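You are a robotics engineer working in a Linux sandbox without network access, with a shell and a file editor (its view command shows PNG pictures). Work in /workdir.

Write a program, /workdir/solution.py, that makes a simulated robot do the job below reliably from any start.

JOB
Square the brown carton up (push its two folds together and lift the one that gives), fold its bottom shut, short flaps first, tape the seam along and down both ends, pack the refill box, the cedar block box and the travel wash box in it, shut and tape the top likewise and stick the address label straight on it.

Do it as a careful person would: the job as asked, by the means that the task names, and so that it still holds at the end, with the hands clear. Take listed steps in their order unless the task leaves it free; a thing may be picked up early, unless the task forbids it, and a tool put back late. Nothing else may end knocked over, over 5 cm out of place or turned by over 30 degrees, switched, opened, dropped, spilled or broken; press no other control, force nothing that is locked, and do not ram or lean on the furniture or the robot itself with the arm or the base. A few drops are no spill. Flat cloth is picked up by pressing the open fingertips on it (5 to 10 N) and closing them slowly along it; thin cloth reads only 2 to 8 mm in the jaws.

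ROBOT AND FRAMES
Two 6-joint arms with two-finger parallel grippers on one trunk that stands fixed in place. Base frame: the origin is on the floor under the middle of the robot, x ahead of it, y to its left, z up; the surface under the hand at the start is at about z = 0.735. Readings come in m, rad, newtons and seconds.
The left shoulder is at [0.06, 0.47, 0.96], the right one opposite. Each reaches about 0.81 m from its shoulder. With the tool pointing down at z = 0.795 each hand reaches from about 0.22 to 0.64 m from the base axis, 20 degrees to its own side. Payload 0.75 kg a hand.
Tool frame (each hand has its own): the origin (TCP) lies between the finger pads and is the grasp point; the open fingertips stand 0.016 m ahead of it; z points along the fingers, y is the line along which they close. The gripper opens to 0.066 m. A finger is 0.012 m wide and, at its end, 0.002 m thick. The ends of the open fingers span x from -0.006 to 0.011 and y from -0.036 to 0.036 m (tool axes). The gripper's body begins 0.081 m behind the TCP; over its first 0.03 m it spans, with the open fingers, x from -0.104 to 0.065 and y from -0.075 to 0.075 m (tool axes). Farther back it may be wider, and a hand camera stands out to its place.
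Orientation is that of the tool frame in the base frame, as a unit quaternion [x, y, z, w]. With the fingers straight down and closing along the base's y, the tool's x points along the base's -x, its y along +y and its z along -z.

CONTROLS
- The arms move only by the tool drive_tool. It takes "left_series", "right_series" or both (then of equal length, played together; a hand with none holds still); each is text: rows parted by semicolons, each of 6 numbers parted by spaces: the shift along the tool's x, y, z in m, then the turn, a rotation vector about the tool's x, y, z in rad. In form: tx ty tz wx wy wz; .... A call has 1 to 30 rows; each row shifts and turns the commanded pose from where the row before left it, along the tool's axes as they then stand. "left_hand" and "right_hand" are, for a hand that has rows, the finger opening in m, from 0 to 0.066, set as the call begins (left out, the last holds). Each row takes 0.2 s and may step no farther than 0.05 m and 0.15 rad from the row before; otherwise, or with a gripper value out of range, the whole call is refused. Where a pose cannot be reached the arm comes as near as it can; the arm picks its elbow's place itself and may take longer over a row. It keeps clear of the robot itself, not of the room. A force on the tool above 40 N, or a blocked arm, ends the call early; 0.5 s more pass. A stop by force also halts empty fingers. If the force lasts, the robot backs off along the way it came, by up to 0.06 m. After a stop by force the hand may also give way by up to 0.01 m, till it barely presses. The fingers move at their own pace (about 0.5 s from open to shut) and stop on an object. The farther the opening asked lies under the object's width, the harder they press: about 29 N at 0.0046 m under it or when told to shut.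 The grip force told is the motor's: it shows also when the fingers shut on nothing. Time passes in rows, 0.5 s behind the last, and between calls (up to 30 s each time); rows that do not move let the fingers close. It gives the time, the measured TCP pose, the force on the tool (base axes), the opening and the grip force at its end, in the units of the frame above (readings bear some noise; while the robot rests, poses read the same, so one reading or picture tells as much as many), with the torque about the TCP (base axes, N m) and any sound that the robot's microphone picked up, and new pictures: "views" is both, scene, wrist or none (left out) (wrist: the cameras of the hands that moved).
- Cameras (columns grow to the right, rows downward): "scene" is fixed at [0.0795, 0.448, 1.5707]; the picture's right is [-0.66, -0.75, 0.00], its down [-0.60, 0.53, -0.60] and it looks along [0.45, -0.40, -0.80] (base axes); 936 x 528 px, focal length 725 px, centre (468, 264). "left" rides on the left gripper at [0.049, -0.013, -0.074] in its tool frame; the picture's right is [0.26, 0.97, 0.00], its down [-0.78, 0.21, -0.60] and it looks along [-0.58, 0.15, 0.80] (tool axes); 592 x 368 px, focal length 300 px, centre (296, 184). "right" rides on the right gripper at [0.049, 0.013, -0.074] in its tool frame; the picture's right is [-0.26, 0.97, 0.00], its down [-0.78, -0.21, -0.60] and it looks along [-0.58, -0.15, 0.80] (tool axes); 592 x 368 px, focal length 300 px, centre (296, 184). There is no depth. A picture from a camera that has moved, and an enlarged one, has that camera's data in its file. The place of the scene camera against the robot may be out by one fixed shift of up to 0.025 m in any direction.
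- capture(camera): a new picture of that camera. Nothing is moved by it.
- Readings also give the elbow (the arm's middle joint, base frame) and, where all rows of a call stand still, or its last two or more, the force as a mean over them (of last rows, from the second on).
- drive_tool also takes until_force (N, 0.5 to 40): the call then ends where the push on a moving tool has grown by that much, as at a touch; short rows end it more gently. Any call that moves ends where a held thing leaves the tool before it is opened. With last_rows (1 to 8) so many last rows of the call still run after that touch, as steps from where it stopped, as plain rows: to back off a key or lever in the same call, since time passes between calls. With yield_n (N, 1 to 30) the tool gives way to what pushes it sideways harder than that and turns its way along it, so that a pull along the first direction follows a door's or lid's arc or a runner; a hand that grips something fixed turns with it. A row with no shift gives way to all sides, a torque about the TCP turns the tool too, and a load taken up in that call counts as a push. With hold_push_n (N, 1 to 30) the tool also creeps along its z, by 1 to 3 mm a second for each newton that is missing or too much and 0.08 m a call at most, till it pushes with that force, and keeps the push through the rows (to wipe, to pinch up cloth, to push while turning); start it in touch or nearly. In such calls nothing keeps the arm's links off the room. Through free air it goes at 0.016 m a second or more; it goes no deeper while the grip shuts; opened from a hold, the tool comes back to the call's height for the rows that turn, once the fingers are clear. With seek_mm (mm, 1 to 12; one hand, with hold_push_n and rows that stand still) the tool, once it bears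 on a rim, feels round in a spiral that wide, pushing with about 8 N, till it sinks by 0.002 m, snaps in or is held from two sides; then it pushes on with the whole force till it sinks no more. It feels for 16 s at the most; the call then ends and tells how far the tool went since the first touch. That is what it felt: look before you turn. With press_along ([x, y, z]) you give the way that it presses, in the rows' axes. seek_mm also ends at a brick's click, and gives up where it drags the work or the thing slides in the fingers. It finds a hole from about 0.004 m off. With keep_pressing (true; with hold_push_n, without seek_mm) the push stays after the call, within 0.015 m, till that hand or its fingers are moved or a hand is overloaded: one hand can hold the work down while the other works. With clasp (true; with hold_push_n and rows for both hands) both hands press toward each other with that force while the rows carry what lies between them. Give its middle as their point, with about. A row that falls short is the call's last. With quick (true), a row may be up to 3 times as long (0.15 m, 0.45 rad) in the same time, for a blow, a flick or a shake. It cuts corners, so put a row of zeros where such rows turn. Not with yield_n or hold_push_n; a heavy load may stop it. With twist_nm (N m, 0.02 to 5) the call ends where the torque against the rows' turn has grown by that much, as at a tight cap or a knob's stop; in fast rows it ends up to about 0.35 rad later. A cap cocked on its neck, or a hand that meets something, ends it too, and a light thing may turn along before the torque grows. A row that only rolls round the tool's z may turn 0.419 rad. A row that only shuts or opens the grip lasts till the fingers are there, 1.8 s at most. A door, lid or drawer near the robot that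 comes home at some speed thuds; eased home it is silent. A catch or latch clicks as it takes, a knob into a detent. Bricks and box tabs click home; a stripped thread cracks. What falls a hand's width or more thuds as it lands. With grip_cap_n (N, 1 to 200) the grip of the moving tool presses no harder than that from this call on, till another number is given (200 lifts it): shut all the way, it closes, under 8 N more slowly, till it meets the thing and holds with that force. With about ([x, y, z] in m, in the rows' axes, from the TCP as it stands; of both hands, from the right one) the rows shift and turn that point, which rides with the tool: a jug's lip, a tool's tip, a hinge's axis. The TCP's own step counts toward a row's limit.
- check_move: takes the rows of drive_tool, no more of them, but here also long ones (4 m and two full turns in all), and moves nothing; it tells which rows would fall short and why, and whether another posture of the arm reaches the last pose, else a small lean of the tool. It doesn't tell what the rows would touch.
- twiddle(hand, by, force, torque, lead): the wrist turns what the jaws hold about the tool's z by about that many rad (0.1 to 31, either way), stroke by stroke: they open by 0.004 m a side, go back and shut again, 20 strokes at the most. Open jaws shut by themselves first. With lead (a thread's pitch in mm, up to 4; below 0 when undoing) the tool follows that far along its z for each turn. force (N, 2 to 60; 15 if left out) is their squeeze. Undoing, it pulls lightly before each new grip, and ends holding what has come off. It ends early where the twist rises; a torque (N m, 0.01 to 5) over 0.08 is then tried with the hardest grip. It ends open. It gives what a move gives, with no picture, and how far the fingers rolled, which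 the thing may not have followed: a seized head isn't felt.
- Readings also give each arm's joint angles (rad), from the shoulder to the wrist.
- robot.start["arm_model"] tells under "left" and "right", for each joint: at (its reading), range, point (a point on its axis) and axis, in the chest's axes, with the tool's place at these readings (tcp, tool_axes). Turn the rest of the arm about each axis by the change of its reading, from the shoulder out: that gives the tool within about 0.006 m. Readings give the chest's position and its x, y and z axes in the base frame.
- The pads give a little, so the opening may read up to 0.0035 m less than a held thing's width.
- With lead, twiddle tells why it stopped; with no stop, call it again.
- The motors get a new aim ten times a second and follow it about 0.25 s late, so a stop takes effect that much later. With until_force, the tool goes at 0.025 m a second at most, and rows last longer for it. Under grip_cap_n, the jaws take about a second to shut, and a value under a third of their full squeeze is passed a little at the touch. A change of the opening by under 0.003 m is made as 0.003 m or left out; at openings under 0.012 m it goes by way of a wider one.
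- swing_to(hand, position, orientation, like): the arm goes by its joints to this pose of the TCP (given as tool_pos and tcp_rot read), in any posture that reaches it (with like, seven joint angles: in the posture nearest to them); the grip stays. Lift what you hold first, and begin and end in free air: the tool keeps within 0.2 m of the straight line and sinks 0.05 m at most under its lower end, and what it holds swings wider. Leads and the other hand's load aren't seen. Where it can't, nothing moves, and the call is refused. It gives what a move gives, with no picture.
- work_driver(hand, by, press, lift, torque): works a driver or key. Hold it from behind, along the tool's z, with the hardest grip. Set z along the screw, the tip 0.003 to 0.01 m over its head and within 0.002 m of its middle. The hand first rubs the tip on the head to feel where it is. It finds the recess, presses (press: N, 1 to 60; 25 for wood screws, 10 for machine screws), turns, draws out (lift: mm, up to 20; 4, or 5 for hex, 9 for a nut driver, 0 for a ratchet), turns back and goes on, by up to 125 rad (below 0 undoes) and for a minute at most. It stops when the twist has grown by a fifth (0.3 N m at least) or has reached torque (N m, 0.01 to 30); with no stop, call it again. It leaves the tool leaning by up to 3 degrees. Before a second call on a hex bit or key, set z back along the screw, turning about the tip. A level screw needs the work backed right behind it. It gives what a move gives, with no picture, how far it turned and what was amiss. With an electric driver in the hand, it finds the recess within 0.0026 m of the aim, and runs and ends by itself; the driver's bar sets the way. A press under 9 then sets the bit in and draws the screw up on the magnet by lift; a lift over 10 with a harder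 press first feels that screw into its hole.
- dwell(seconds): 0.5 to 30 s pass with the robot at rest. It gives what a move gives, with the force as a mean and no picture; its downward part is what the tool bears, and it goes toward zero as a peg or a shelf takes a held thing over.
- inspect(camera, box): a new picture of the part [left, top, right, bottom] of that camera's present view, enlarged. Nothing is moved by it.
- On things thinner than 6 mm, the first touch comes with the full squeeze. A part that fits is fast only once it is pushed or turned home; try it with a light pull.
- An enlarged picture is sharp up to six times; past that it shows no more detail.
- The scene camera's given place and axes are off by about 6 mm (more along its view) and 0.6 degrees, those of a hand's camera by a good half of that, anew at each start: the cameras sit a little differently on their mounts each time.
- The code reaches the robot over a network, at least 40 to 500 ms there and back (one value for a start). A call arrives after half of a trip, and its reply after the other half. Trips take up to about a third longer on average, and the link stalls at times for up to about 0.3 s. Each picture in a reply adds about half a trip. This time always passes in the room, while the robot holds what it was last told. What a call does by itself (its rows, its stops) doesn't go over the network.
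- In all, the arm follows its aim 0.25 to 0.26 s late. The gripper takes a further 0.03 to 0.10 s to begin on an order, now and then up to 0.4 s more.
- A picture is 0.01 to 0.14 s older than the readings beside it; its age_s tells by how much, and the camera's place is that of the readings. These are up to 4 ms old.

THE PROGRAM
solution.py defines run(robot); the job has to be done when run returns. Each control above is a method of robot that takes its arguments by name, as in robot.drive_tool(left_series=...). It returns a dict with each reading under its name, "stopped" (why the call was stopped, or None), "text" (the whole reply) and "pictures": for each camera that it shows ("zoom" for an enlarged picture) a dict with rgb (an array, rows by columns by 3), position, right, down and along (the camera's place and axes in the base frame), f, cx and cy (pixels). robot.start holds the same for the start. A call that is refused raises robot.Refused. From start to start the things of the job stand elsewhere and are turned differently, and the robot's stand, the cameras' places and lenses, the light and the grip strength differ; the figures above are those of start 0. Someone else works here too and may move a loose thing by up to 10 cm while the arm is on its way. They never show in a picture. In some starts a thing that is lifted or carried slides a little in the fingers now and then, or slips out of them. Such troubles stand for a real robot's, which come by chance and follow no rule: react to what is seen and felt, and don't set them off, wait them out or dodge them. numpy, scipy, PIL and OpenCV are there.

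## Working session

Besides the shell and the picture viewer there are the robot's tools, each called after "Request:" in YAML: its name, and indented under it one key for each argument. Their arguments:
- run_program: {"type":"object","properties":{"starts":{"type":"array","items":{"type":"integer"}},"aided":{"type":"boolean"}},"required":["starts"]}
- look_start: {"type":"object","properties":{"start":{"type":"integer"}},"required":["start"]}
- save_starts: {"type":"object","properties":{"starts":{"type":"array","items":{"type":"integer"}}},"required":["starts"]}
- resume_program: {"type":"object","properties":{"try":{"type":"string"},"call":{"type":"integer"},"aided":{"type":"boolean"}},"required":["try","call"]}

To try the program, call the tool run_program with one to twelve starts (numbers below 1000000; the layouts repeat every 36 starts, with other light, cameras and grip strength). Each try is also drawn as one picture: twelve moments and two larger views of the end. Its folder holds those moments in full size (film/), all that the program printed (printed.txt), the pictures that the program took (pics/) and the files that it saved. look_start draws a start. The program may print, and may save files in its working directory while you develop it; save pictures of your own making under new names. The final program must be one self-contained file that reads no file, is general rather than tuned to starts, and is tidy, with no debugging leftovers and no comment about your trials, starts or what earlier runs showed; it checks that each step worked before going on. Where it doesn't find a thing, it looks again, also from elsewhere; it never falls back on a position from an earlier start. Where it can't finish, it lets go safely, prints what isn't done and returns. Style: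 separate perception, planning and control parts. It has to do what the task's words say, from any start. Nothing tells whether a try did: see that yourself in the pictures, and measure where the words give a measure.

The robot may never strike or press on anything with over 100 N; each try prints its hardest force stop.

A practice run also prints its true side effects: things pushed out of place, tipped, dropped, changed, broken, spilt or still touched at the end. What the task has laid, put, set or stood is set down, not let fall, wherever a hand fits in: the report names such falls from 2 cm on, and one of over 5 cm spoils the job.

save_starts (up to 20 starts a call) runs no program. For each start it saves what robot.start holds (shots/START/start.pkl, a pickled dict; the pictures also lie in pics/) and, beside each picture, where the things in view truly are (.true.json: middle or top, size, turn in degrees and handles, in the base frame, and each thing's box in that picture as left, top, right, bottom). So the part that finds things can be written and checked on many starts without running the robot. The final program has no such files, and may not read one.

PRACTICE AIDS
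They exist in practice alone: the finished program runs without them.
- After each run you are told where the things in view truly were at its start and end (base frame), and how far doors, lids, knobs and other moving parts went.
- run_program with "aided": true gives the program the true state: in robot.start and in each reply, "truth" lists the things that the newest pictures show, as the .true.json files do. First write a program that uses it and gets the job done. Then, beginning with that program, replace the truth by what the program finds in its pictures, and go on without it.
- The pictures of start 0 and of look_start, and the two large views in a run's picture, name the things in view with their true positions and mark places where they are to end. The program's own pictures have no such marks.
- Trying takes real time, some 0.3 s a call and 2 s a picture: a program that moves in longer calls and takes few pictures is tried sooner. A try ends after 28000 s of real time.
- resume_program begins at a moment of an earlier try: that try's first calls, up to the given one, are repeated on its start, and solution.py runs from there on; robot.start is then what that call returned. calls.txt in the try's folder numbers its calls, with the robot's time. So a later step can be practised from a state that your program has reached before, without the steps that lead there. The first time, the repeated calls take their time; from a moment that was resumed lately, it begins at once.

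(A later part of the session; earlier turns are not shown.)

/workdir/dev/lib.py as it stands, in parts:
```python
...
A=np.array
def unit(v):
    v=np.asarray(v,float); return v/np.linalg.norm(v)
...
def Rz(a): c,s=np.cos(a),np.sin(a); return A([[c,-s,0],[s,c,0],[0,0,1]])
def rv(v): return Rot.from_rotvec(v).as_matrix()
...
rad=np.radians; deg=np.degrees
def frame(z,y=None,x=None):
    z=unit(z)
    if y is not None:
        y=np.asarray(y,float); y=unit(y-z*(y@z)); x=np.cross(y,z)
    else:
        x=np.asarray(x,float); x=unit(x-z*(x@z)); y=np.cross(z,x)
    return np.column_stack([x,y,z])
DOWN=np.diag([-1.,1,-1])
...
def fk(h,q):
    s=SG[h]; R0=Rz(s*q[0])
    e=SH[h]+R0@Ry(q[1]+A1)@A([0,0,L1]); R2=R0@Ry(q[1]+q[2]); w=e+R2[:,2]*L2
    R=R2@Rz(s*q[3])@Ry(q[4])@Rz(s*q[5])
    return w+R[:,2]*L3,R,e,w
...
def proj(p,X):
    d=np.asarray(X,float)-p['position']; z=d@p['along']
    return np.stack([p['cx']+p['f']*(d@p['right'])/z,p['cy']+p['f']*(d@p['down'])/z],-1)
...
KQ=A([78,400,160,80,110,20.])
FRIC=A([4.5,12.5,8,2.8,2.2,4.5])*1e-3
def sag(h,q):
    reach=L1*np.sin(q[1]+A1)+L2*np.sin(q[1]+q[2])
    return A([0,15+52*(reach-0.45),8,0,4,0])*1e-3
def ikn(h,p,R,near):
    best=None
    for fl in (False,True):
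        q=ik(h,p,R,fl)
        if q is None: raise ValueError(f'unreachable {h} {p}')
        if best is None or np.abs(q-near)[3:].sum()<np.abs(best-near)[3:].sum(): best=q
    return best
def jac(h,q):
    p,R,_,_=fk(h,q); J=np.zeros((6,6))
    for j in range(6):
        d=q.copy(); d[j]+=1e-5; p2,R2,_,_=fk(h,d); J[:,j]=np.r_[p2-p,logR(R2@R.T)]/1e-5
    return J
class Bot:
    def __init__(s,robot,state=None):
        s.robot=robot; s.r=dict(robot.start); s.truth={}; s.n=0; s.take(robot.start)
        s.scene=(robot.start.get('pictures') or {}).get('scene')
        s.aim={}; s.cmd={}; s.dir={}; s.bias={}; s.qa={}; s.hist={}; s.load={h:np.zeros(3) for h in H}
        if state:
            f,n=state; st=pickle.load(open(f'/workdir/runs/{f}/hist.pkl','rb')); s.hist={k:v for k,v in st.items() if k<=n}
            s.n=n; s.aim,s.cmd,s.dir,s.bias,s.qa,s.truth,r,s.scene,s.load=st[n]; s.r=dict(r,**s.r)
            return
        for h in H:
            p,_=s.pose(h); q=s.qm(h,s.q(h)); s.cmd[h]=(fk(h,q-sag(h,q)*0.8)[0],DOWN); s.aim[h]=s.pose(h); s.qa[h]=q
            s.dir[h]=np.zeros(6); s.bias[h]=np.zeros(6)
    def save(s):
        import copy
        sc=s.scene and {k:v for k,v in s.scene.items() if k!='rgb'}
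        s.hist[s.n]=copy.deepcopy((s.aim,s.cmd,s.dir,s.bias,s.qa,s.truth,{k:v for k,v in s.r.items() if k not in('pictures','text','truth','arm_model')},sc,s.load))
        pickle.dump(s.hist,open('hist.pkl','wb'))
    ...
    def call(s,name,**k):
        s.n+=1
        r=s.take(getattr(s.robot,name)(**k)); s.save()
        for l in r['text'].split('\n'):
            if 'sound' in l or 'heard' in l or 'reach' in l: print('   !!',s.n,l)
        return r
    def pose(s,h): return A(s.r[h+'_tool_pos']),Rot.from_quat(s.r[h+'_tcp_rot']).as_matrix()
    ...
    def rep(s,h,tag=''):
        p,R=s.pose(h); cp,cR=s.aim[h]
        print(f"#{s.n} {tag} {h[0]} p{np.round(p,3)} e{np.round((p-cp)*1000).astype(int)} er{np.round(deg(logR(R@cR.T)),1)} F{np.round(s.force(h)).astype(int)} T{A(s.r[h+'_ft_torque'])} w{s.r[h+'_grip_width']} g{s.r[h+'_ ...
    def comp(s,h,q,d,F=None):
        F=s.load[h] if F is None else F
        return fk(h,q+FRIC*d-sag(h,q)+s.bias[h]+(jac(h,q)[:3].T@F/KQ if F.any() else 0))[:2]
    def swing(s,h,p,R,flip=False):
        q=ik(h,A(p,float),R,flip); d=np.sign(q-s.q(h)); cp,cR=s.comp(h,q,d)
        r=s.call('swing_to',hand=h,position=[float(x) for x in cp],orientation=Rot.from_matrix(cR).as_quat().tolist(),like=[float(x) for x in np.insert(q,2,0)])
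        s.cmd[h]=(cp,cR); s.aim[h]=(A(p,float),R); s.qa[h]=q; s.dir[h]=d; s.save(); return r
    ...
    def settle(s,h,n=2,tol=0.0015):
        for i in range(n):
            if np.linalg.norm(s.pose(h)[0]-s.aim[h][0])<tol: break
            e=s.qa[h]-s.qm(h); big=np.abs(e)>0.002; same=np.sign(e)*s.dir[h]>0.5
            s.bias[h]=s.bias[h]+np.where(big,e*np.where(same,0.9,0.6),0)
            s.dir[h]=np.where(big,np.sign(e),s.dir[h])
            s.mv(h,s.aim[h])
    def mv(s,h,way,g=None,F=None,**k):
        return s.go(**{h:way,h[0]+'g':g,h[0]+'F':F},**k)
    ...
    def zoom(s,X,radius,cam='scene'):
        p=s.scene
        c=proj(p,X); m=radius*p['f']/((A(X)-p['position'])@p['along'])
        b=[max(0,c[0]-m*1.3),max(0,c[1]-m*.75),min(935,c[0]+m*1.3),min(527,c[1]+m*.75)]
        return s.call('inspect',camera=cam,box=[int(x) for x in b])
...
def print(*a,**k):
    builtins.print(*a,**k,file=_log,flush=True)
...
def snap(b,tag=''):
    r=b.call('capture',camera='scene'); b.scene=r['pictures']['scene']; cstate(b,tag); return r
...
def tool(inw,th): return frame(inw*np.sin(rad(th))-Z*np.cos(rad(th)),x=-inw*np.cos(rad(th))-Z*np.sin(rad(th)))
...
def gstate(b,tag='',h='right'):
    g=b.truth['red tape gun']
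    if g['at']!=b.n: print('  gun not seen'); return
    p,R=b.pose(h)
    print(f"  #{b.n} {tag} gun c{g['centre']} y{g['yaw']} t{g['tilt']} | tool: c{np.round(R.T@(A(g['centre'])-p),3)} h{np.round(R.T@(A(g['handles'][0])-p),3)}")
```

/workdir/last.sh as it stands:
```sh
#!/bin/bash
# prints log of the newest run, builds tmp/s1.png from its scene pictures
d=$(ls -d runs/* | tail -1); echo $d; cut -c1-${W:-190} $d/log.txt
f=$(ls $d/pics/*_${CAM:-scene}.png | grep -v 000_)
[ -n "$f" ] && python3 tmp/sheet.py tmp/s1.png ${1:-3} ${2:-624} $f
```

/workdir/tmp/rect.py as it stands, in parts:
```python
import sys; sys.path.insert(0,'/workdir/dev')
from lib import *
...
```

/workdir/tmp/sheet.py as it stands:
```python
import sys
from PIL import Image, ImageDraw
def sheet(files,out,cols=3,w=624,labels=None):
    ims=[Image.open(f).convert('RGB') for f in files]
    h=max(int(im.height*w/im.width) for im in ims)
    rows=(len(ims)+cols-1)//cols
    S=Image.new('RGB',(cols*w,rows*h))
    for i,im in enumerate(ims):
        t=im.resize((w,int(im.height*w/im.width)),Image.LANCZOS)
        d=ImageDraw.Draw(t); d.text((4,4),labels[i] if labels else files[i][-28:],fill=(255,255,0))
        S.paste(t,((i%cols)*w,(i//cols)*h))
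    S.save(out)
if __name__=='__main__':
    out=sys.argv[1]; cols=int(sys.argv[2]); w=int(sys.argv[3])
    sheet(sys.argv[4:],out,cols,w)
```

```bash
cd /workdir && ./last.sh; d=$(ls -d runs/* | tail -1); python3 tmp/sheet.py tmp/s1.png 3 592 $(ls $d/pics/*_right.png | grep -v 000_)
```

```text
runs/019_start26
  #2  C[0.435, 0.12, 0.737] y-90.0 t0 bw=178.0 lw=2.0
35 1 -0.06 [ 0.891   0.6297  1.9049 -0.6053  1.0424 -0.6014]
#6  r p[ 0.349 -0.27   0.757] e[ 1 -1 -1] er[ 0.1 -0.4 -0.3] F[ 3  4 -3] T[-0.04  0.05 -0.01] w0.055 g0 
#7  r p[ 0.348 -0.271  0.757] e[ 0 -1 -1] er[ 0.1 -0.4 -0.3] F[2 2 0] T[-0.01  0.11  0.1 ] w0.0217 g25 
  #7  gun c[0.38, -0.317, 0.764] y-68.0 t0 | tool: c[ 0.048 -0.014  0.025] h[-0.028  0.007 -0.028]
#8  r p[ 0.347 -0.27   0.876] e[-1  0 -1] er[ 0.5  0.2 -0.5] F[ 1  0 -7] T[0.3  0.26 0.  ] w0.0217 g25 
  #8  gun c[0.381, -0.318, 0.871] y-68.0 t14 | tool: c[ 0.044 -0.016  0.037] h[-0.018  0.005 -0.033]
#9  r p[ 0.347 -0.272  0.757] e[-1 -2  0] er[ 0.1 -0.1 -0.5] F[-4 -3  4] T[ 0.02 -0.13 -0.08] w0.0218 g24 
  #9  gun c[0.377, -0.319, 0.764] y-69.0 t0 | tool: c[ 0.048 -0.013  0.026] h[-0.028  0.006 -0.028]
  #12  C[0.435, 0.12, 0.737] y-90.0 t0 bw=178.0 lw=2.0
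55 -1 -0.09 [ 1.0498  0.8296  1.6952 -0.6874  1.4077  2.677 ]
#16  r p[ 0.333 -0.246  0.761] e[1 0 2] er[-0.3 -0.1 -0.2] F[ 0  2 13] T[-0.1  -0.22 -0.2 ] w0.0543 g0 
#17  r p[ 0.334 -0.245  0.762] e[2 1 2] er[-0.1 -0.1  0.3] F[ 1  2 12] T[-0.1  -0.06 -0.05] w0.0217 g25 
  #17  gun c[0.375, -0.319, 0.764] y-68.0 t0 | tool: c[-0.05   0.013  0.067] h[ 0.003 -0.007 -0.009]
#18  r p[ 0.332 -0.247  0.876] e[-1 -1 -4] er[ 0.5  0.7 -0.2] F[-1  0 -6] T[ 0.1   0.23 -0.13] w0.0217 g25 
  #18  gun c[0.373, -0.317, 0.832] y-69.0 t32 | tool: c[-0.011  0.015  0.09 ] h[-0.005 -0.004 -0.003]
#19  r p[ 0.333 -0.247  0.761] e[ 0 -1  2] er[ 0.5  0.  -0.4] F[-5 -3 12] T[0.09 0.27 0.01] w0.0217 g25 
  #19  gun c[0.372, -0.323, 0.764] y-70.0 t0 | tool: c[-0.051  0.012  0.067] h[ 0.003 -0.007 -0.009]
  #22  C[0.435, 0.12, 0.737] y-90.0 t0 bw=178.0 lw=2.0
30 -1 -0.06 [ 0.8699  0.5686  1.992  -0.5656  0.943   2.5127]
#26  r p[ 0.335 -0.278  0.759] e[-2 -2  2] er[-0.7  0.3 -0.3] F[-10  -6  28] T[-0.43  1.07  0.06] w0.0571 g6 
STOP stopped in row 1 (right hand): the force on the tool passed its limit at 52 N (the readings are from after the stop); the commanded pose is now the measured one
#27  r p[ 0.328 -0.281  0.759] e[0 0 0] er[-1.2  0.5 -0.5] F[-6 -1 15] T[ 0.16 -0.01 -0.07] w0.0224 g18 STOP
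  #27  gun c[0.364, -0.326, 0.764] y-64.0 t0 | tool: c[-0.05   0.019  0.023] h[ 0.029 -0.008 -0.023]
#28  r p[ 0.347 -0.268  0.88 ] e[10  8  3] er[ 1.7 -1.5  0.1] F[-2 -1 -2] T[ 0.04 -0.1   0.02] w0.0506 g0 
  #28  gun c[0.365, -0.325, 0.764] y-65.0 t0 | tool: c[ 0.003 -0.007  0.13 ] h[ 0.084 -0.031  0.085]
STOP stopped in row 8 (right hand): the force on the tool passed its limit at 64 N (the readings are from after the stop); the commanded pose is now the measured one
#29  r p[ 0.345 -0.264  0.802] e[0 0 0] er[ 1.5 -2.1  1.5] F[0 0 7] T[0.02 0.13 0.06] w0.0506 g0 STOP
  #29  gun c[0.364, -0.322, 0.768] y-66.0 t6 | tool: c[-0.037 -0.005  0.059] h[ 0.048 -0.027  0.022]
STOP stopped in row 3 (right hand): the force on the tool passed its limit at 49 N (the readings are from after the stop); the commanded pose is now the measured one
```

View /workdir/tmp/s1.png

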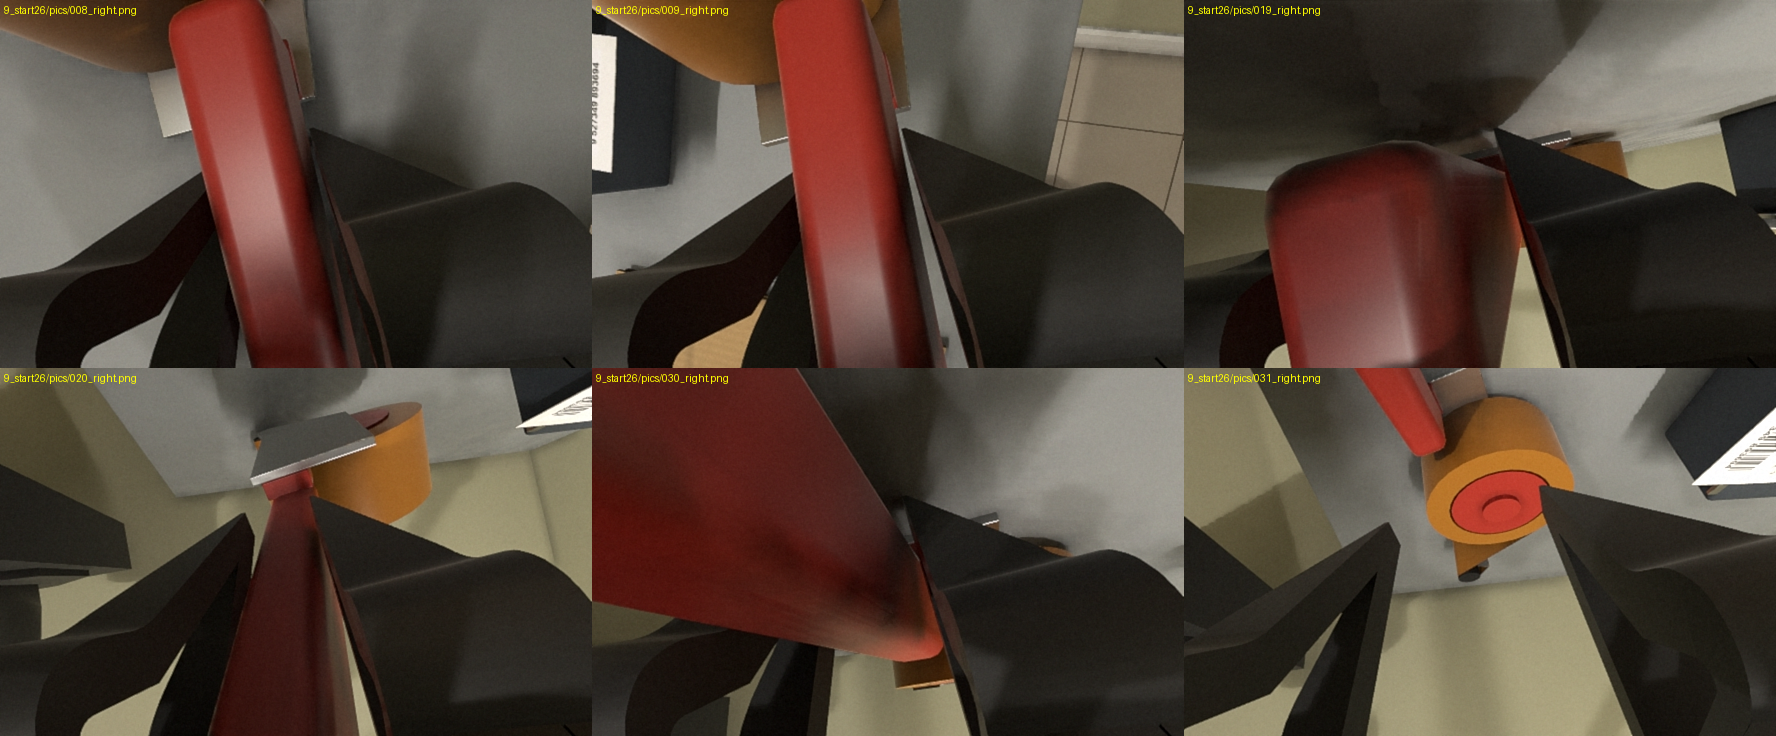

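```bash
cd /workdir
python3 - <<'E'
s=open('/workdir/dev/lib.py').read()
s=s.replace("""        return fk(h,q+FRIC*d-sag(h,q)+s.bias[h]+(jac(h,q)[:3].T@F/KQ if F.any() else 0))[:2]
""","""        R=fk(h,q)[1]; wt,com,pt=s.pay[h]
        W=np.r_[F+wt*Z,np.cross(R@pt,F)+np.cross(R@com,wt*Z)]
        return fk(h,q+FRIC*d-sag(h,q)+s.bias[h]+(jac(h,q).T@W/KQ if W.any() else 0))[:2]
""")
s=s.replace("s.load={h:np.zeros(3) for h in H}\n","s.load={h:np.zeros(3) for h in H}; s.pay={h:(0,np.zeros(3),np.zeros(3)) for h in H}; s.x={}\n")
s=s.replace("s.scene,s.load=st[n]; s.r=dict(r,**s.r)","s.scene,s.load=st[n][:9]; s.r=dict(r,**s.r)\n            if len(st[n])>9: s.pay,s.x=st[n][9:]")
s=s.replace("sc,s.load))","sc,s.load,s.pay,s.x))")
s+='''
ROLLER=A([0.1415,-0.051,0]); BLADE=A([0.130,-0.0265,0])
def gun_in_tool(b,h='right'):
    g=b.truth['red tape gun']; p,R=b.pose(h); c=R.T@(A(g['centre'])-p); hd=R.T@(A(g['handles'][0])-p)
    gy=A([0,-1.,0]); gx=c-hd; gx[1]=0; gx=unit(gx)
    Rg=np.column_stack([gx,gy,np.cross(gx,gy)]); c[1]=-0.017
    b.x['gun']=(c,Rg); b.pay[h]=(5.0,c+Rg@A([0.01,0,0]),c+Rg@ROLLER); b.save()
    print('  gun in tool',c,'theta',deg(np.arctan2(gx[2],gx[0])))
def gpose(b,roller,u,gam):
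    c,Rg=b.x['gun']; g=rad(gam); gx=-Z*np.cos(g)+u*np.sin(g); gy=-u*np.cos(g)-Z*np.sin(g)
    R=np.column_stack([gx,gy,np.cross(gx,gy)])@Rg.T
    return (roller-R@(c+Rg@ROLLER),R)
def rollerpos(b,h='right'):
    c,Rg=b.x['gun']; p,R=b.pose(h); return p+R@(c+Rg@ROLLER)
def pickgun(b):
    g=b.truth['red tape gun']; c=A(g['centre']); ex=Rz(rad(g['yaw']))@X; ey=np.cross(Z,ex); th=35
    z=-Z*np.cos(rad(th))+ex*np.sin(rad(th)); R=frame(z,x=ex); p=c-0.058*ex-0.017*ey+0.008*z
    b.swing('right',p+0.09*Z,R); b.settle('right'); b.mv('right',(p,R),g=0.055,v=0.02); b.settle('right')
    b.mv('right',(p,R),g=0.0,hold=5); b.x['pick']=(p,R)
    b.pay['right']=(5.0,R.T@(c+0.01*ex-p),np.zeros(3))
    b.mv('right',(p+0.2*Z,R),v=0.02,hold=5,views='scene'); b.rep('right'); gstate(b); gun_in_tool(b)
def look(b,h,X,radius):
    cam={'left':(A([0.049,-0.013,-0.074]),A([0.26,0.97,0]),A([-0.78,0.21,-0.60]),A([-0.58,0.15,0.80])),'right':(A([0.049,0.013,-0.074]),A([-0.26,0.97,0]),A([-0.78,-0.21,-0.60]),A([-0.58,-0.15,0.80]))}[h]
    p,R=b.pose(h); P=dict(position=p+R@cam[0],right=R@cam[1],down=R@cam[2],along=R@cam[3],f=300,cx=296,cy=184)
    c=proj(P,X); m=radius*300/((A(X)-P['position'])@P['along'])
    return b.call('inspect',camera=h,box=[int(x) for x in (max(0,c[0]-m*1.25),max(0,c[1]-m*.78),min(591,c[0]+m*1.25),min(367,c[1]+m*.78))])
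'''
open('/workdir/dev/lib.py','w').write(s)
E
cat > solution.py <<'E'
import sys; sys.path.insert(0,'/workdir/dev')
from lib import *
def run(robot):
    b=Bot(robot)
    b.swing('left',A([0.45,0.22,0.83]),tool(-Y,58))
    pickgun(b)
    u=-X; P=A([0.53,-0.04,0.759])
    def show(tag):
        b.rep('right',tag); print('   roller',rollerpos(b)); look(b,'left',rollerpos(b)-0.03*u,0.11)
    b.mv('right',gpose(b,P+0.08*Z,u,0),views='scene'); gstate(b); b.settle('right')
    b.mv('right',gpose(b,P+0.01*Z,u,0)); show('above')
    b.mv('right',gpose(b,P,u,0),F=-6*Z,hold=3,v=0.005); show('pressed')
    b.mv('right',gpose(b,P+0.05*u,u,0),v=0.01); show('rolled')
    b.mv('right',gpose(b,P+0.12*u,u,0),v=0.01); show('rolled'); snap(b); gstate(b); b.zoom(P+0.06*u,0.15)
    b.mv('right',[gpose(b,P+0.12*u,u,g) for g in (10,20,30,40)],w=0.06); show('40')
    b.mv('right',[gpose(b,P+0.12*u,u,g) for g in (50,55)],w=0.06); show('55')
    b.mv('right',[gpose(b,P+0.12*u+0.004*Z,u,g) for g in (60,65)],w=0.06); show('65'); snap(b); gstate(b)
    b.mv('right',gpose(b,P+0.12*u+0.05*Z,u,65),v=0.01,F=0*Z); show('up'); snap(b); gstate(b); b.zoom(P+0.06*u,0.15)
E
```

```text
(no output)
```

Request:
run_program:
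  starts: [26]
  aided: true

```text
start 26: the program crashed; ended at 16 s after 8 calls; force stops 0; side effects: parcel gun is still touched; picture: runs/020_start26/film.png
truly, at the start (base frame, m): brown carton middle [0.435, 0.12, 0.737], turned -90.0 degrees; refill box middle [0.344, 0.383, 0.755], turned -164.0 degrees; brown carton inside top [0.375, 0.12, 0.813], turned -90.0 degrees; cedar block box middle [0.652, 0.31, 0.75], turned 152.0 degrees; travel wash box middle [0.649, 0.154, 0.752], turned -96.0 degrees; address label middle [0.565, -0.275, 0.81], turned -90.0 degrees; brown carton back bottom flap middle [0.331, -0.03, 0.746], turned to 0.0 degrees (shut 90.0, open 0.0); brown carton back wall middle [0.435, -0.03, 0.746], turned to 178.0 degrees (shut 90.0, open 0.0); brown carton front bottom flap middle [0.331, 0.12, 0.737], turned to 0.0 degrees (shut 90.0, open 0.0); brown carton left bottom flap middle [0.335, 0.155, 0.743], turned to 0.0 degrees (shut 90.0, open 0.0); brown carton back top flap middle [0.539, -0.03, 0.746], turned to 0.0 degrees (shut 90.0, open 0.0); brown carton left wall middle [0.435, 0.155, 0.743], turned to 2.0 degrees (shut 90.0, open 0.0); red tape gun middle [0.383, -0.316, 0.764], turned -70.0 degrees; brown carton left top flap middle [0.535, 0.155, 0.743], turned to 0.0 degrees (shut 90.0, open 0.0); brown carton front top flap middle [0.539, 0.12, 0.737], turned to 0.0 degrees (shut 90.0, open 0.0); label feeder middle [0.591, -0.275, 0.772], turned -90.0 degrees
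truly, at the end (base frame, m): brown carton middle [0.435, 0.12, 0.737], turned -90.0 degrees; refill box middle [0.344, 0.383, 0.755], turned -164.0 degrees; brown carton inside top [0.375, 0.12, 0.813], turned -90.0 degrees; cedar block box middle [0.652, 0.31, 0.75], turned 152.0 degrees; travel wash box middle [0.649, 0.154, 0.752], turned -96.0 degrees; address label middle [0.565, -0.275, 0.81], turned -90.0 degrees; red tape gun middle [0.383, -0.32, 0.951], turned -69.0 degrees; brown carton left wall middle [0.435, 0.155, 0.743], turned to 2.0 degrees (shut 90.0, open 0.0); brown carton left top flap middle [0.535, 0.155, 0.743], turned to 0.0 degrees (shut 90.0, open 0.0); brown carton left bottom flap middle [0.335, 0.155, 0.743], turned to 0.0 degrees (shut 90.0, open 0.0); brown carton front top flap middle [0.539, 0.12, 0.737], turned to 0.0 degrees (shut 90.0, open 0.0); brown carton front bottom flap middle [0.331, 0.12, 0.737], turned to 0.0 degrees (shut 90.0, open 0.0); brown carton back wall middle [0.435, -0.03, 0.746], turned to 178.0 degrees (shut 90.0, open 0.0); brown carton back top flap middle [0.539, -0.03, 0.746], turned to 0.0 degrees (shut 90.0, open 0.0); brown carton back bottom flap middle [0.331, -0.03, 0.746], turned to 0.0 degrees (shut 90.0, open 0.0); label feeder middle [0.591, -0.275, 0.772], turned -90.0 degrees
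truly, parts that move: brown carton back bottom flap turns from 90 (shut) to 0 (open) degrees: 0 at the start, 0 to 0 on the way, 0 at the end; brown carton back wall turns from 90 (shut) to 0 (open) degrees: 178 at the start, 178 to 178 on the way, 178 at the end; brown carton front bottom flap turns from 90 (shut) to 0 (open) degrees: 0 at the start, 0 to 0 on the way, 0 at the end; brown carton left bottom flap turns from 90 (shut) to 0 (open) degrees: 0 at the start, 0 to 0 on the way, 0 at the end; brown carton back top flap turns from 90 (shut) to 0 (open) degrees: 0 at the start, 0 to 0 on the way, 0 at the end; brown carton left wall turns from 90 (shut) to 0 (open) degrees: 2 at the start, 2 to 2 on the way, 2 at the end; brown carton left top flap turns from 90 (shut) to 0 (open) degrees: 0 at the start, 0 to 0 on the way, 0 at the end; brown carton front top flap turns from 90 (shut) to 0 (open) degrees: 0 at the start, 0 to 0 on the way, 0 at the end
Traceback (most recent call last):
  File "solution.py", line 10, in run
    b.mv('right',gpose(b,P+0.08*Z,u,0),views='scene'); gstate(b); b.settle('right')
    ~~~~^^^^^^^^^^^^^^^^^^^^^^^^^^^^^^^^^^^^^^^^^^^^^
  File "/workdir/dev/lib.py", line 171, in mv
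    return s.go(**{h:way,h[0]+'g':g,h[0]+'F':F},**k)
           ~~~~^^^^^^^^^^^^^^^^^^^^^^^^^^^^^^^^^^^^^
  File "/workdir/dev/lib.py", line 135, in go
    q=ikn(h,p,R,q0)
  File "/workdir/dev/lib.py", line 64, in ikn
    if q is None: raise ValueError(f'unreachable {h} {p}')
                  ^^^^^^^^^^^^^^^^^^^^^^^^^^^^^^^^^^^^^^^^
ValueError: unreachable right [ 0.5461 -0.0515  1.0293]
```

```bash
cd /workdir && CAM=zoom ./last.sh 4 480
```

```text
runs/020_start26
#8  r p[ 0.348 -0.273  0.955] e[ 0 -1 -2] er[ 0.3  0.1 -0.6] F[ 0  0 -8] T[0.31 0.1  0.  ] w0.0217 g24 
  #8  gun c[0.383, -0.32, 0.951] y-69.0 t13 | tool: c[ 0.044 -0.017  0.035] h[-0.019  0.004 -0.034]
  gun in tool [ 0.0436 -0.017   0.0351] theta 47.62071018807917ls: cannot access 'runs/020_start26/pics/*_zoom.png': No such file or directory
```

View /workdir/tmp/s1.png

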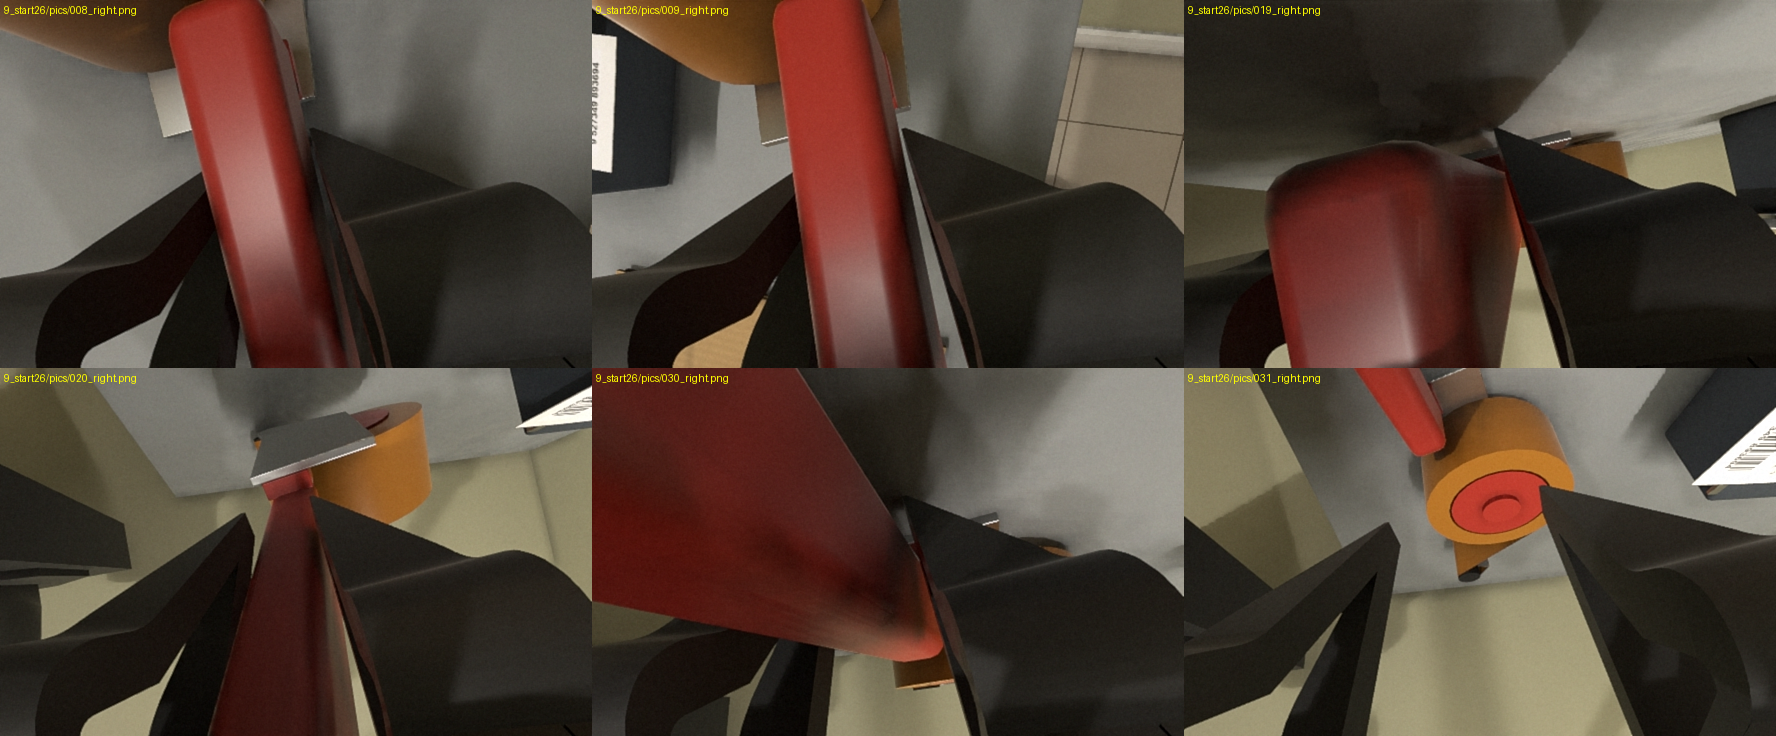

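```bash
cd /workdir && cat > dev/dry.py <<'E'
"""dry run of solution.py: python3 dev/dry.py START | RUN CALL"""
import sys,os,pickle,runpy; sys.path.insert(0,'/workdir/dev')
from lib import *
import lib
class Dry:
    class Refused(Exception): pass
    def __init__(s,a):
        if len(a)==1:
            s.start=pickle.load(open(f'/workdir/shots/{a[0]}/start.pkl','rb'))
            s.truth=[dict(v,name=k) for k,v in pickle.load(open('/workdir/tmp/truth0.pkl','rb'))[int(a[0])].items()]
            s.cmd={h:(A(s.start[h+'_tool_pos']),DOWN) for h in H}
        else:
            st=pickle.load(open(f'/workdir/runs/{a[0]}/hist.pkl','rb'))[int(a[1])]
            s.start=dict(st[6],pictures={'scene':st[7]},text=''); s.truth=[dict(v) for v in st[5].values()]; s.cmd=dict(st[1])
        s.start['truth']=s.truth; s.r=dict(s.start); s.t=0
    def out(s):
        for h in H:
            p,R=s.cmd[h]; q0=np.delete(A(s.r[h+'_joint angles']),2)
            try: q=ikn(h,p,R,q0)
            except ValueError: q=q0
            s.r[h+'_tool_pos']=list(p); s.r[h+'_tcp_rot']=list(Rot.from_matrix(R).as_quat()); s.r[h+'_joint angles']=list(np.insert(q,2,0))
        s.r.update(stopped=None,text='',truth=s.truth); return dict(s.r)
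    def drive_tool(s,**k):
        for h in H:
            if h+'_series' in k:
                p,R=s.cmd[h]
                for row in k[h+'_series'].split(';'):
                    v=A(row.split(),float); p=p+R@v[:3]; R=R@rv(v[3:])
                    assert np.linalg.norm(v[:3])<=0.05 and np.linalg.norm(v[3:])<=0.15,('long row',h,v)
                s.cmd[h]=(p,R)
        return s.out()
    def swing_to(s,hand,position,orientation,like):
        s.cmd[hand]=(A(position),Rot.from_quat(orientation).as_matrix()); s.r[hand+'_joint angles']=like; return s.out()
    def capture(s,**k): return s.out()
    inspect=dwell=capture
os.chdir('/workdir/tmp')
lib.print=lambda *a,**k: None
lib.Bot.settle=lambda *a,**k: None
if os.environ.get('G'):
    def git(b,h='right'):
        t=rad(47.6); gx=A([np.cos(t),0,np.sin(t)]); gy=A([0,-1.,0]); Rg=np.column_stack([gx,gy,np.cross(gx,gy)]); c=A([0.0436,-0.017,0.0351])
        b.x['gun']=(c,Rg); b.pay[h]=(5.0,c+Rg@A([0.01,0,0]),c+Rg@ROLLER)
    lib.gun_in_tool=git
runpy.run_path('/workdir/solution.py')['run'](Dry(sys.argv[1:])); sys.stdout.write('dry ok\n')
E
sed -i "s/u=-X; P=A(\[0.53,-0.04,0.759\])/u=unit([-0.87,0.5,0]); P=A([0.47,-0.09,0.759])/; s/b=Bot(robot)/b=Bot(robot,('020_start26',8))/; /b.swing('left'/d; /pickgun/d" solution.py
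python3 dev/dry.py 020_start26 8 2>&1 | tail -4
```

```text
dry ok
```

Request:
resume_program:
  try: "020_start26"
  call: 8
  aided: true

```text
start 26: the program ran to its end; ended at 39 s after 24 calls; force stops 0; side effects: parcel gun is still touched; picture: runs/021_start26/film.png
truly, at the start (base frame, m): brown carton middle [0.435, 0.12, 0.737], turned -90.0 degrees; refill box middle [0.344, 0.383, 0.755], turned -164.0 degrees; brown carton inside top [0.375, 0.12, 0.813], turned -90.0 degrees; cedar block box middle [0.652, 0.31, 0.75], turned 152.0 degrees; travel wash box middle [0.649, 0.154, 0.752], turned -96.0 degrees; address label middle [0.565, -0.275, 0.81], turned -90.0 degrees; brown carton back bottom flap middle [0.331, -0.03, 0.746], turned to 0.0 degrees (shut 90.0, open 0.0); brown carton back wall middle [0.435, -0.03, 0.746], turned to 178.0 degrees (shut 90.0, open 0.0); brown carton front bottom flap middle [0.331, 0.12, 0.737], turned to 0.0 degrees (shut 90.0, open 0.0); brown carton left bottom flap middle [0.335, 0.155, 0.743], turned to 0.0 degrees (shut 90.0, open 0.0); brown carton back top flap middle [0.539, -0.03, 0.746], turned to 0.0 degrees (shut 90.0, open 0.0); brown carton left wall middle [0.435, 0.155, 0.743], turned to 2.0 degrees (shut 90.0, open 0.0); red tape gun middle [0.383, -0.316, 0.764], turned -70.0 degrees; brown carton left top flap middle [0.535, 0.155, 0.743], turned to 0.0 degrees (shut 90.0, open 0.0); brown carton front top flap middle [0.539, 0.12, 0.737], turned to 0.0 degrees (shut 90.0, open 0.0); label feeder middle [0.591, -0.275, 0.772], turned -90.0 degrees
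truly, at the end (base frame, m): brown carton middle [0.435, 0.12, 0.741], turned -90.0 degrees; refill box middle [0.344, 0.383, 0.755], turned -164.0 degrees; brown carton inside top [0.375, 0.117, 0.817], turned -90.0 degrees; cedar block box middle [0.652, 0.31, 0.75], turned 152.0 degrees; travel wash box middle [0.649, 0.154, 0.752], turned -96.0 degrees; address label middle [0.565, -0.275, 0.81], turned -90.0 degrees; red tape gun middle [0.497, -0.114, 0.821], turned 148.0 degrees; brown carton left wall middle [0.435, 0.155, 0.748], turned to 2.0 degrees (shut 90.0, open 0.0); brown carton left top flap middle [0.535, 0.155, 0.748], turned to 0.0 degrees (shut 90.0, open 0.0); brown carton left bottom flap middle [0.335, 0.155, 0.748], turned to 0.0 degrees (shut 90.0, open 0.0); brown carton back top flap middle [0.539, -0.03, 0.744], turned to 0.0 degrees (shut 90.0, open 0.0); brown carton front top flap middle [0.539, 0.12, 0.741], turned to -0.0 degrees (shut 90.0, open 0.0); brown carton front bottom flap middle [0.331, 0.12, 0.741], turned to -0.0 degrees (shut 90.0, open 0.0); label feeder middle [0.591, -0.275, 0.772], turned -90.0 degrees; brown carton back wall middle [0.435, -0.03, 0.744], turned to 178.0 degrees (shut 90.0, open 0.0); brown carton back bottom flap middle [0.331, -0.03, 0.744], turned to 0.0 degrees (shut 90.0, open 0.0)
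truly, parts that move: brown carton back bottom flap turns from 90 (shut) to 0 (open) degrees: 0 at the start, 0 to 0 on the way, 0 at the end; brown carton back wall turns from 90 (shut) to 0 (open) degrees: 178 at the start, 178 to 178 on the way, 178 at the end; brown carton front bottom flap turns from 90 (shut) to 0 (open) degrees: 0 at the start, 0 to 0 on the way, -0 at the end; brown carton left bottom flap turns from 90 (shut) to 0 (open) degrees: 0 at the start, 0 to 0 on the way, 0 at the end; brown carton back top flap turns from 90 (shut) to 0 (open) degrees: 0 at the start, 0 to 0 on the way, 0 at the end; brown carton left wall turns from 90 (shut) to 0 (open) degrees: 2 at the start, 2 to 2 on the way, 2 at the end; brown carton left top flap turns from 90 (shut) to 0 (open) degrees: 0 at the start, 0 to 0 on the way, 0 at the end; brown carton front top flap turns from 90 (shut) to 0 (open) degrees: 0 at the start, 0 to 0 on the way, -0 at the end
```

```bash
cd /workdir && CAM=zoom ./last.sh 4 480
```

```text
runs/021_start26
  #9  gun c[0.507, -0.124, 0.977] y-24.0 t90 | tool: c[ 0.05  -0.016  0.032] h[-0.012  0.004 -0.037]
#12 above r p[ 0.504 -0.098  0.968] e[1 2 2] er[-0.2 -0.3  0.3] F[ 1  1 -2] T[0.06 0.17 0.05] w0.0217 g24 
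   roller [ 0.4719 -0.0888  0.7705]
#14 pressed r p[ 0.505 -0.097  0.958] e[1 3 2] er[ 0.1 -0.5  0.1] F[-2 -2  5] T[ 0.24  0.   -0.1 ] w0.0217 g25 
   roller [ 0.4732 -0.0871  0.7607]
#16 rolled r p[ 0.463 -0.073  0.958] e[2 1 2] er[-0.4 -0.5  0.3] F[6 4 1] T[0.04 0.16 0.  ] w0.0217 g25 
   roller [ 0.4306 -0.0653  0.7609]
#18 rolled r p[ 0.402 -0.039  0.958] e[2 1 2] er[-0.3 -0.5  0.1] F[5 3 1] T[0.02 0.17 0.02] w0.0217 g24 
   roller [ 0.3697 -0.0301  0.7611]
  #20  C[0.435, 0.12, 0.741] y-90.0 t2 bw=178.0 lw=2.0
  #20  gun c[0.407, -0.057, 0.901] y-10.0 t90 | tool: c[ 0.049 -0.013  0.033] h[-0.014  0.005 -0.036]
#22 40 r p[ 0.507 -0.098  0.892] e[4 1 4] er[-0.1 -1.7  0.5] F[-6 -3  5] T[0.05 0.26 0.02] w0.0225 g24 
   roller [ 0.3733 -0.0306  0.7591]
#24 55 r p[ 0.543 -0.115  0.877] e[16 -2 33] er[ 3.  -2.8 -1.6] F[-2 -4 19] T[0.49 0.83 0.07] w0.0227 g25 
   roller [ 0.3891 -0.0231  0.7888]
#26 65 r p[ 0.561 -0.126  0.864] e[24 -7 49] er[ 3.5 -4.2 -2.3] F[-9 -7 27] T[-0.75  0.43 -0.74] w0.023 g25 
   roller [ 0.3978 -0.0271  0.8052]
  #28  C[0.435, 0.12, 0.741] y-90.0 t2 bw=178.0 lw=2.0
  #28  gun c[0.509, -0.116, 0.82] y151.0 t90 | tool: c[ 0.06  -0.015  0.031] h[-0.011 -0.007 -0.032]
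#29 up r p[ 0.547 -0.126  0.866] e[ 9 -7  5] er[ 0.4 -0.6 -1.4] F[10  2 -4] T[ 0.07 -0.18 -0.1 ] w0.0218 g25 
   roller [ 0.378  -0.0329  0.8129]
  #31  C[0.435, 0.12, 0.741] y-90.0 t2 bw=178.0 lw=2.0
  #31  gun c[0.497, -0.114, 0.821] y148.0 t91 | tool: c[ 0.054 -0.02   0.036] h[-0.008 -0.005 -0.034]
```

View /workdir/tmp/s1.png

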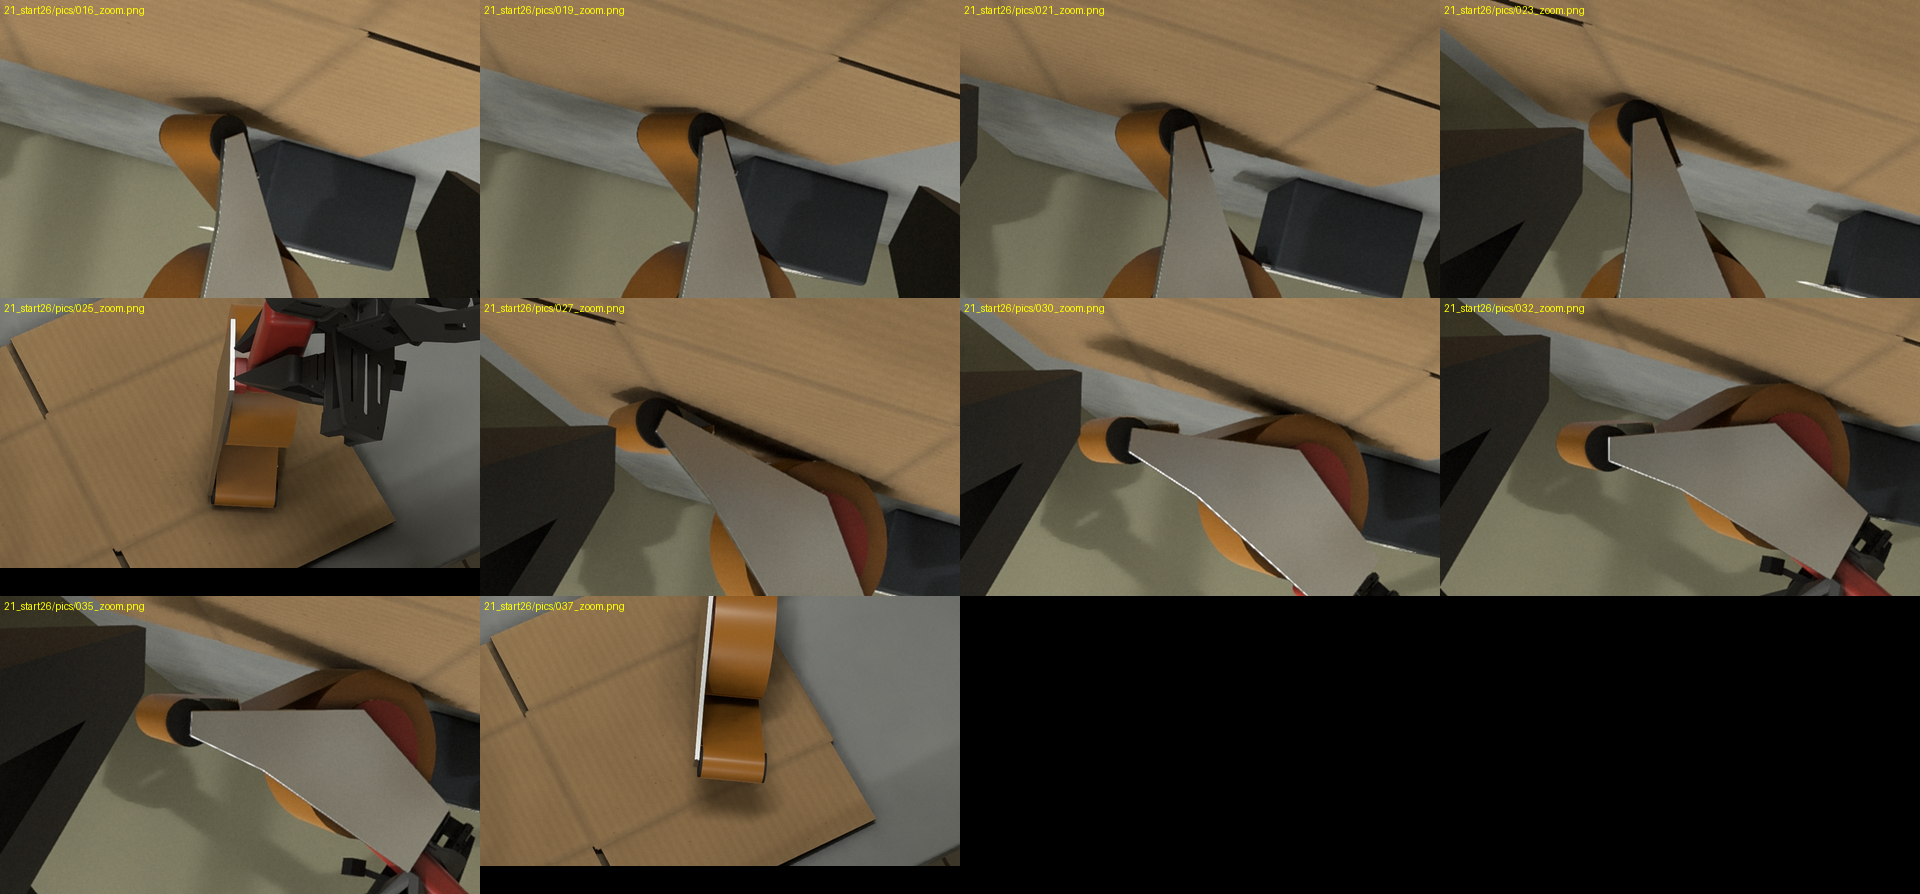

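```bash
cd /workdir && python3 - <<'E'
from PIL import Image
import numpy as np
ims=[]
for n,box in (('019',(200,40,700,400)),('023',(150,40,650,400)),('027',(150,40,650,400))):
    im=Image.open(f'runs/021_start26/pics/{n}_zoom.png'); print(im.size)
    w,h=im.size; im=im.crop((int(w*.2),int(h*.1),int(w*.75),int(h*.7))).rotate(180).resize((640,440),Image.LANCZOS)
    ims.append((255*(np.array(im.convert('RGB'))/255.)**0.65).astype(np.uint8))
Image.fromarray(np.hstack(ims)).save('tmp/s1.png')
E
```

```text
(592, 368)
(592, 368)
(592, 368)
```

View /workdir/tmp/s1.png

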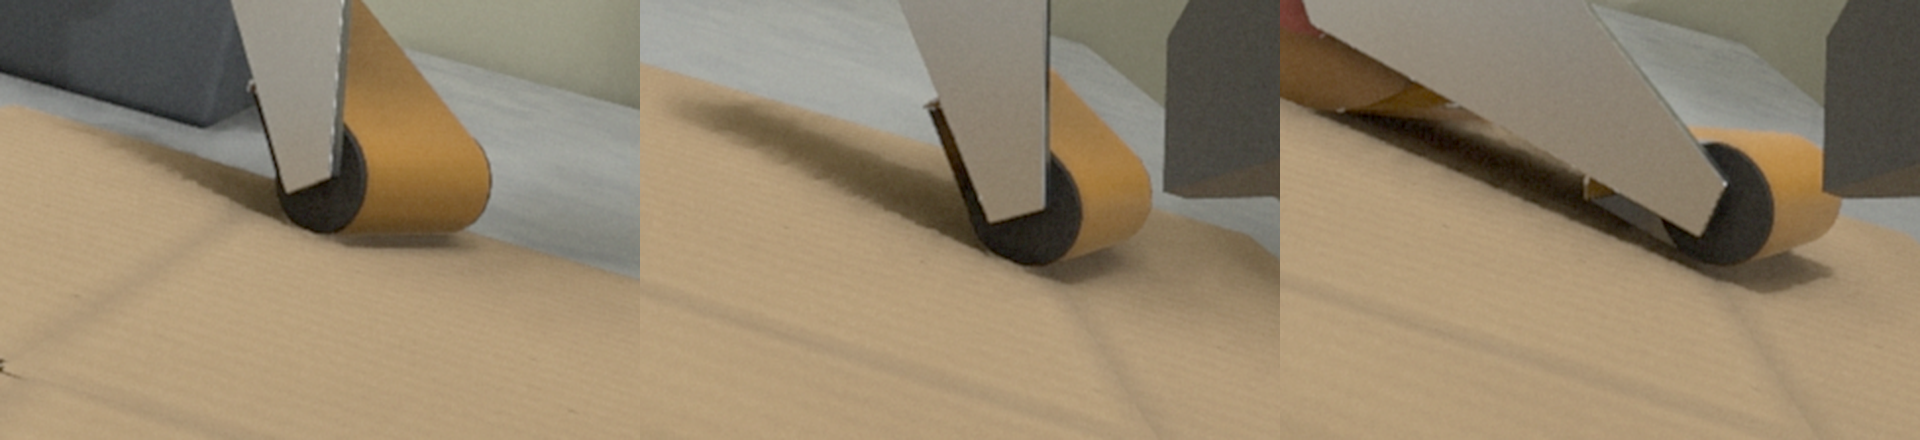

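```bash
cd /workdir && cat > solution.py <<'E'
import sys; sys.path.insert(0,'/workdir/dev')
from lib import *
def run(robot):
    b=Bot(robot,('021_start26',12))
    u=unit([-0.87,0.5,0]); P=A([0.50,-0.07,0.758])
    def show(tag):
        b.rep('right',tag); print('   roller',rollerpos(b)); look(b,'left',rollerpos(b)-0.03*u,0.09)
    snap(b); gun_in_tool(b)
    b.mv('right',gpose(b,P+0.015*Z,u,-30),w=0.08); snap(b); gun_in_tool(b)
    b.mv('right',gpose(b,P,u,-30),F=-10*Z,hold=3,v=0.005); show('pressed')
    b.mv('right',gpose(b,P+0.04*u,u,-30),v=0.01); show('rolled'); snap(b); gstate(b)
    b.mv('right',[gpose(b,P+0.04*u,u,g) for g in (-20,-10,0)],w=0.06,F=-15*Z); show('0')
    b.mv('right',gpose(b,P+0.08*u,u,0),v=0.01); show('rolled'); snap(b); gstate(b)
    b.mv('right',[gpose(b,P+0.08*u,u,g) for g in (10,20,30)],w=0.06,F=-12*Z); show('30')
    b.mv('right',gpose(b,P+0.12*u,u,30),v=0.01); show('rolled'); snap(b); gstate(b)
    b.mv('right',gpose(b,P+0.12*u+0.03*Z,u,30),v=0.01,F=0*Z); show('up'); b.zoom(P+0.06*u,0.15)
E
python3 dev/dry.py 021_start26 12 2>&1 | tail -2
```

```text
                  ^^^^^^^^^^^^^^^^^^^^^^^^^^^^^^^^^^^^^^^^
ValueError: unreachable right [ 0.6088 -0.0548  0.9788]
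```

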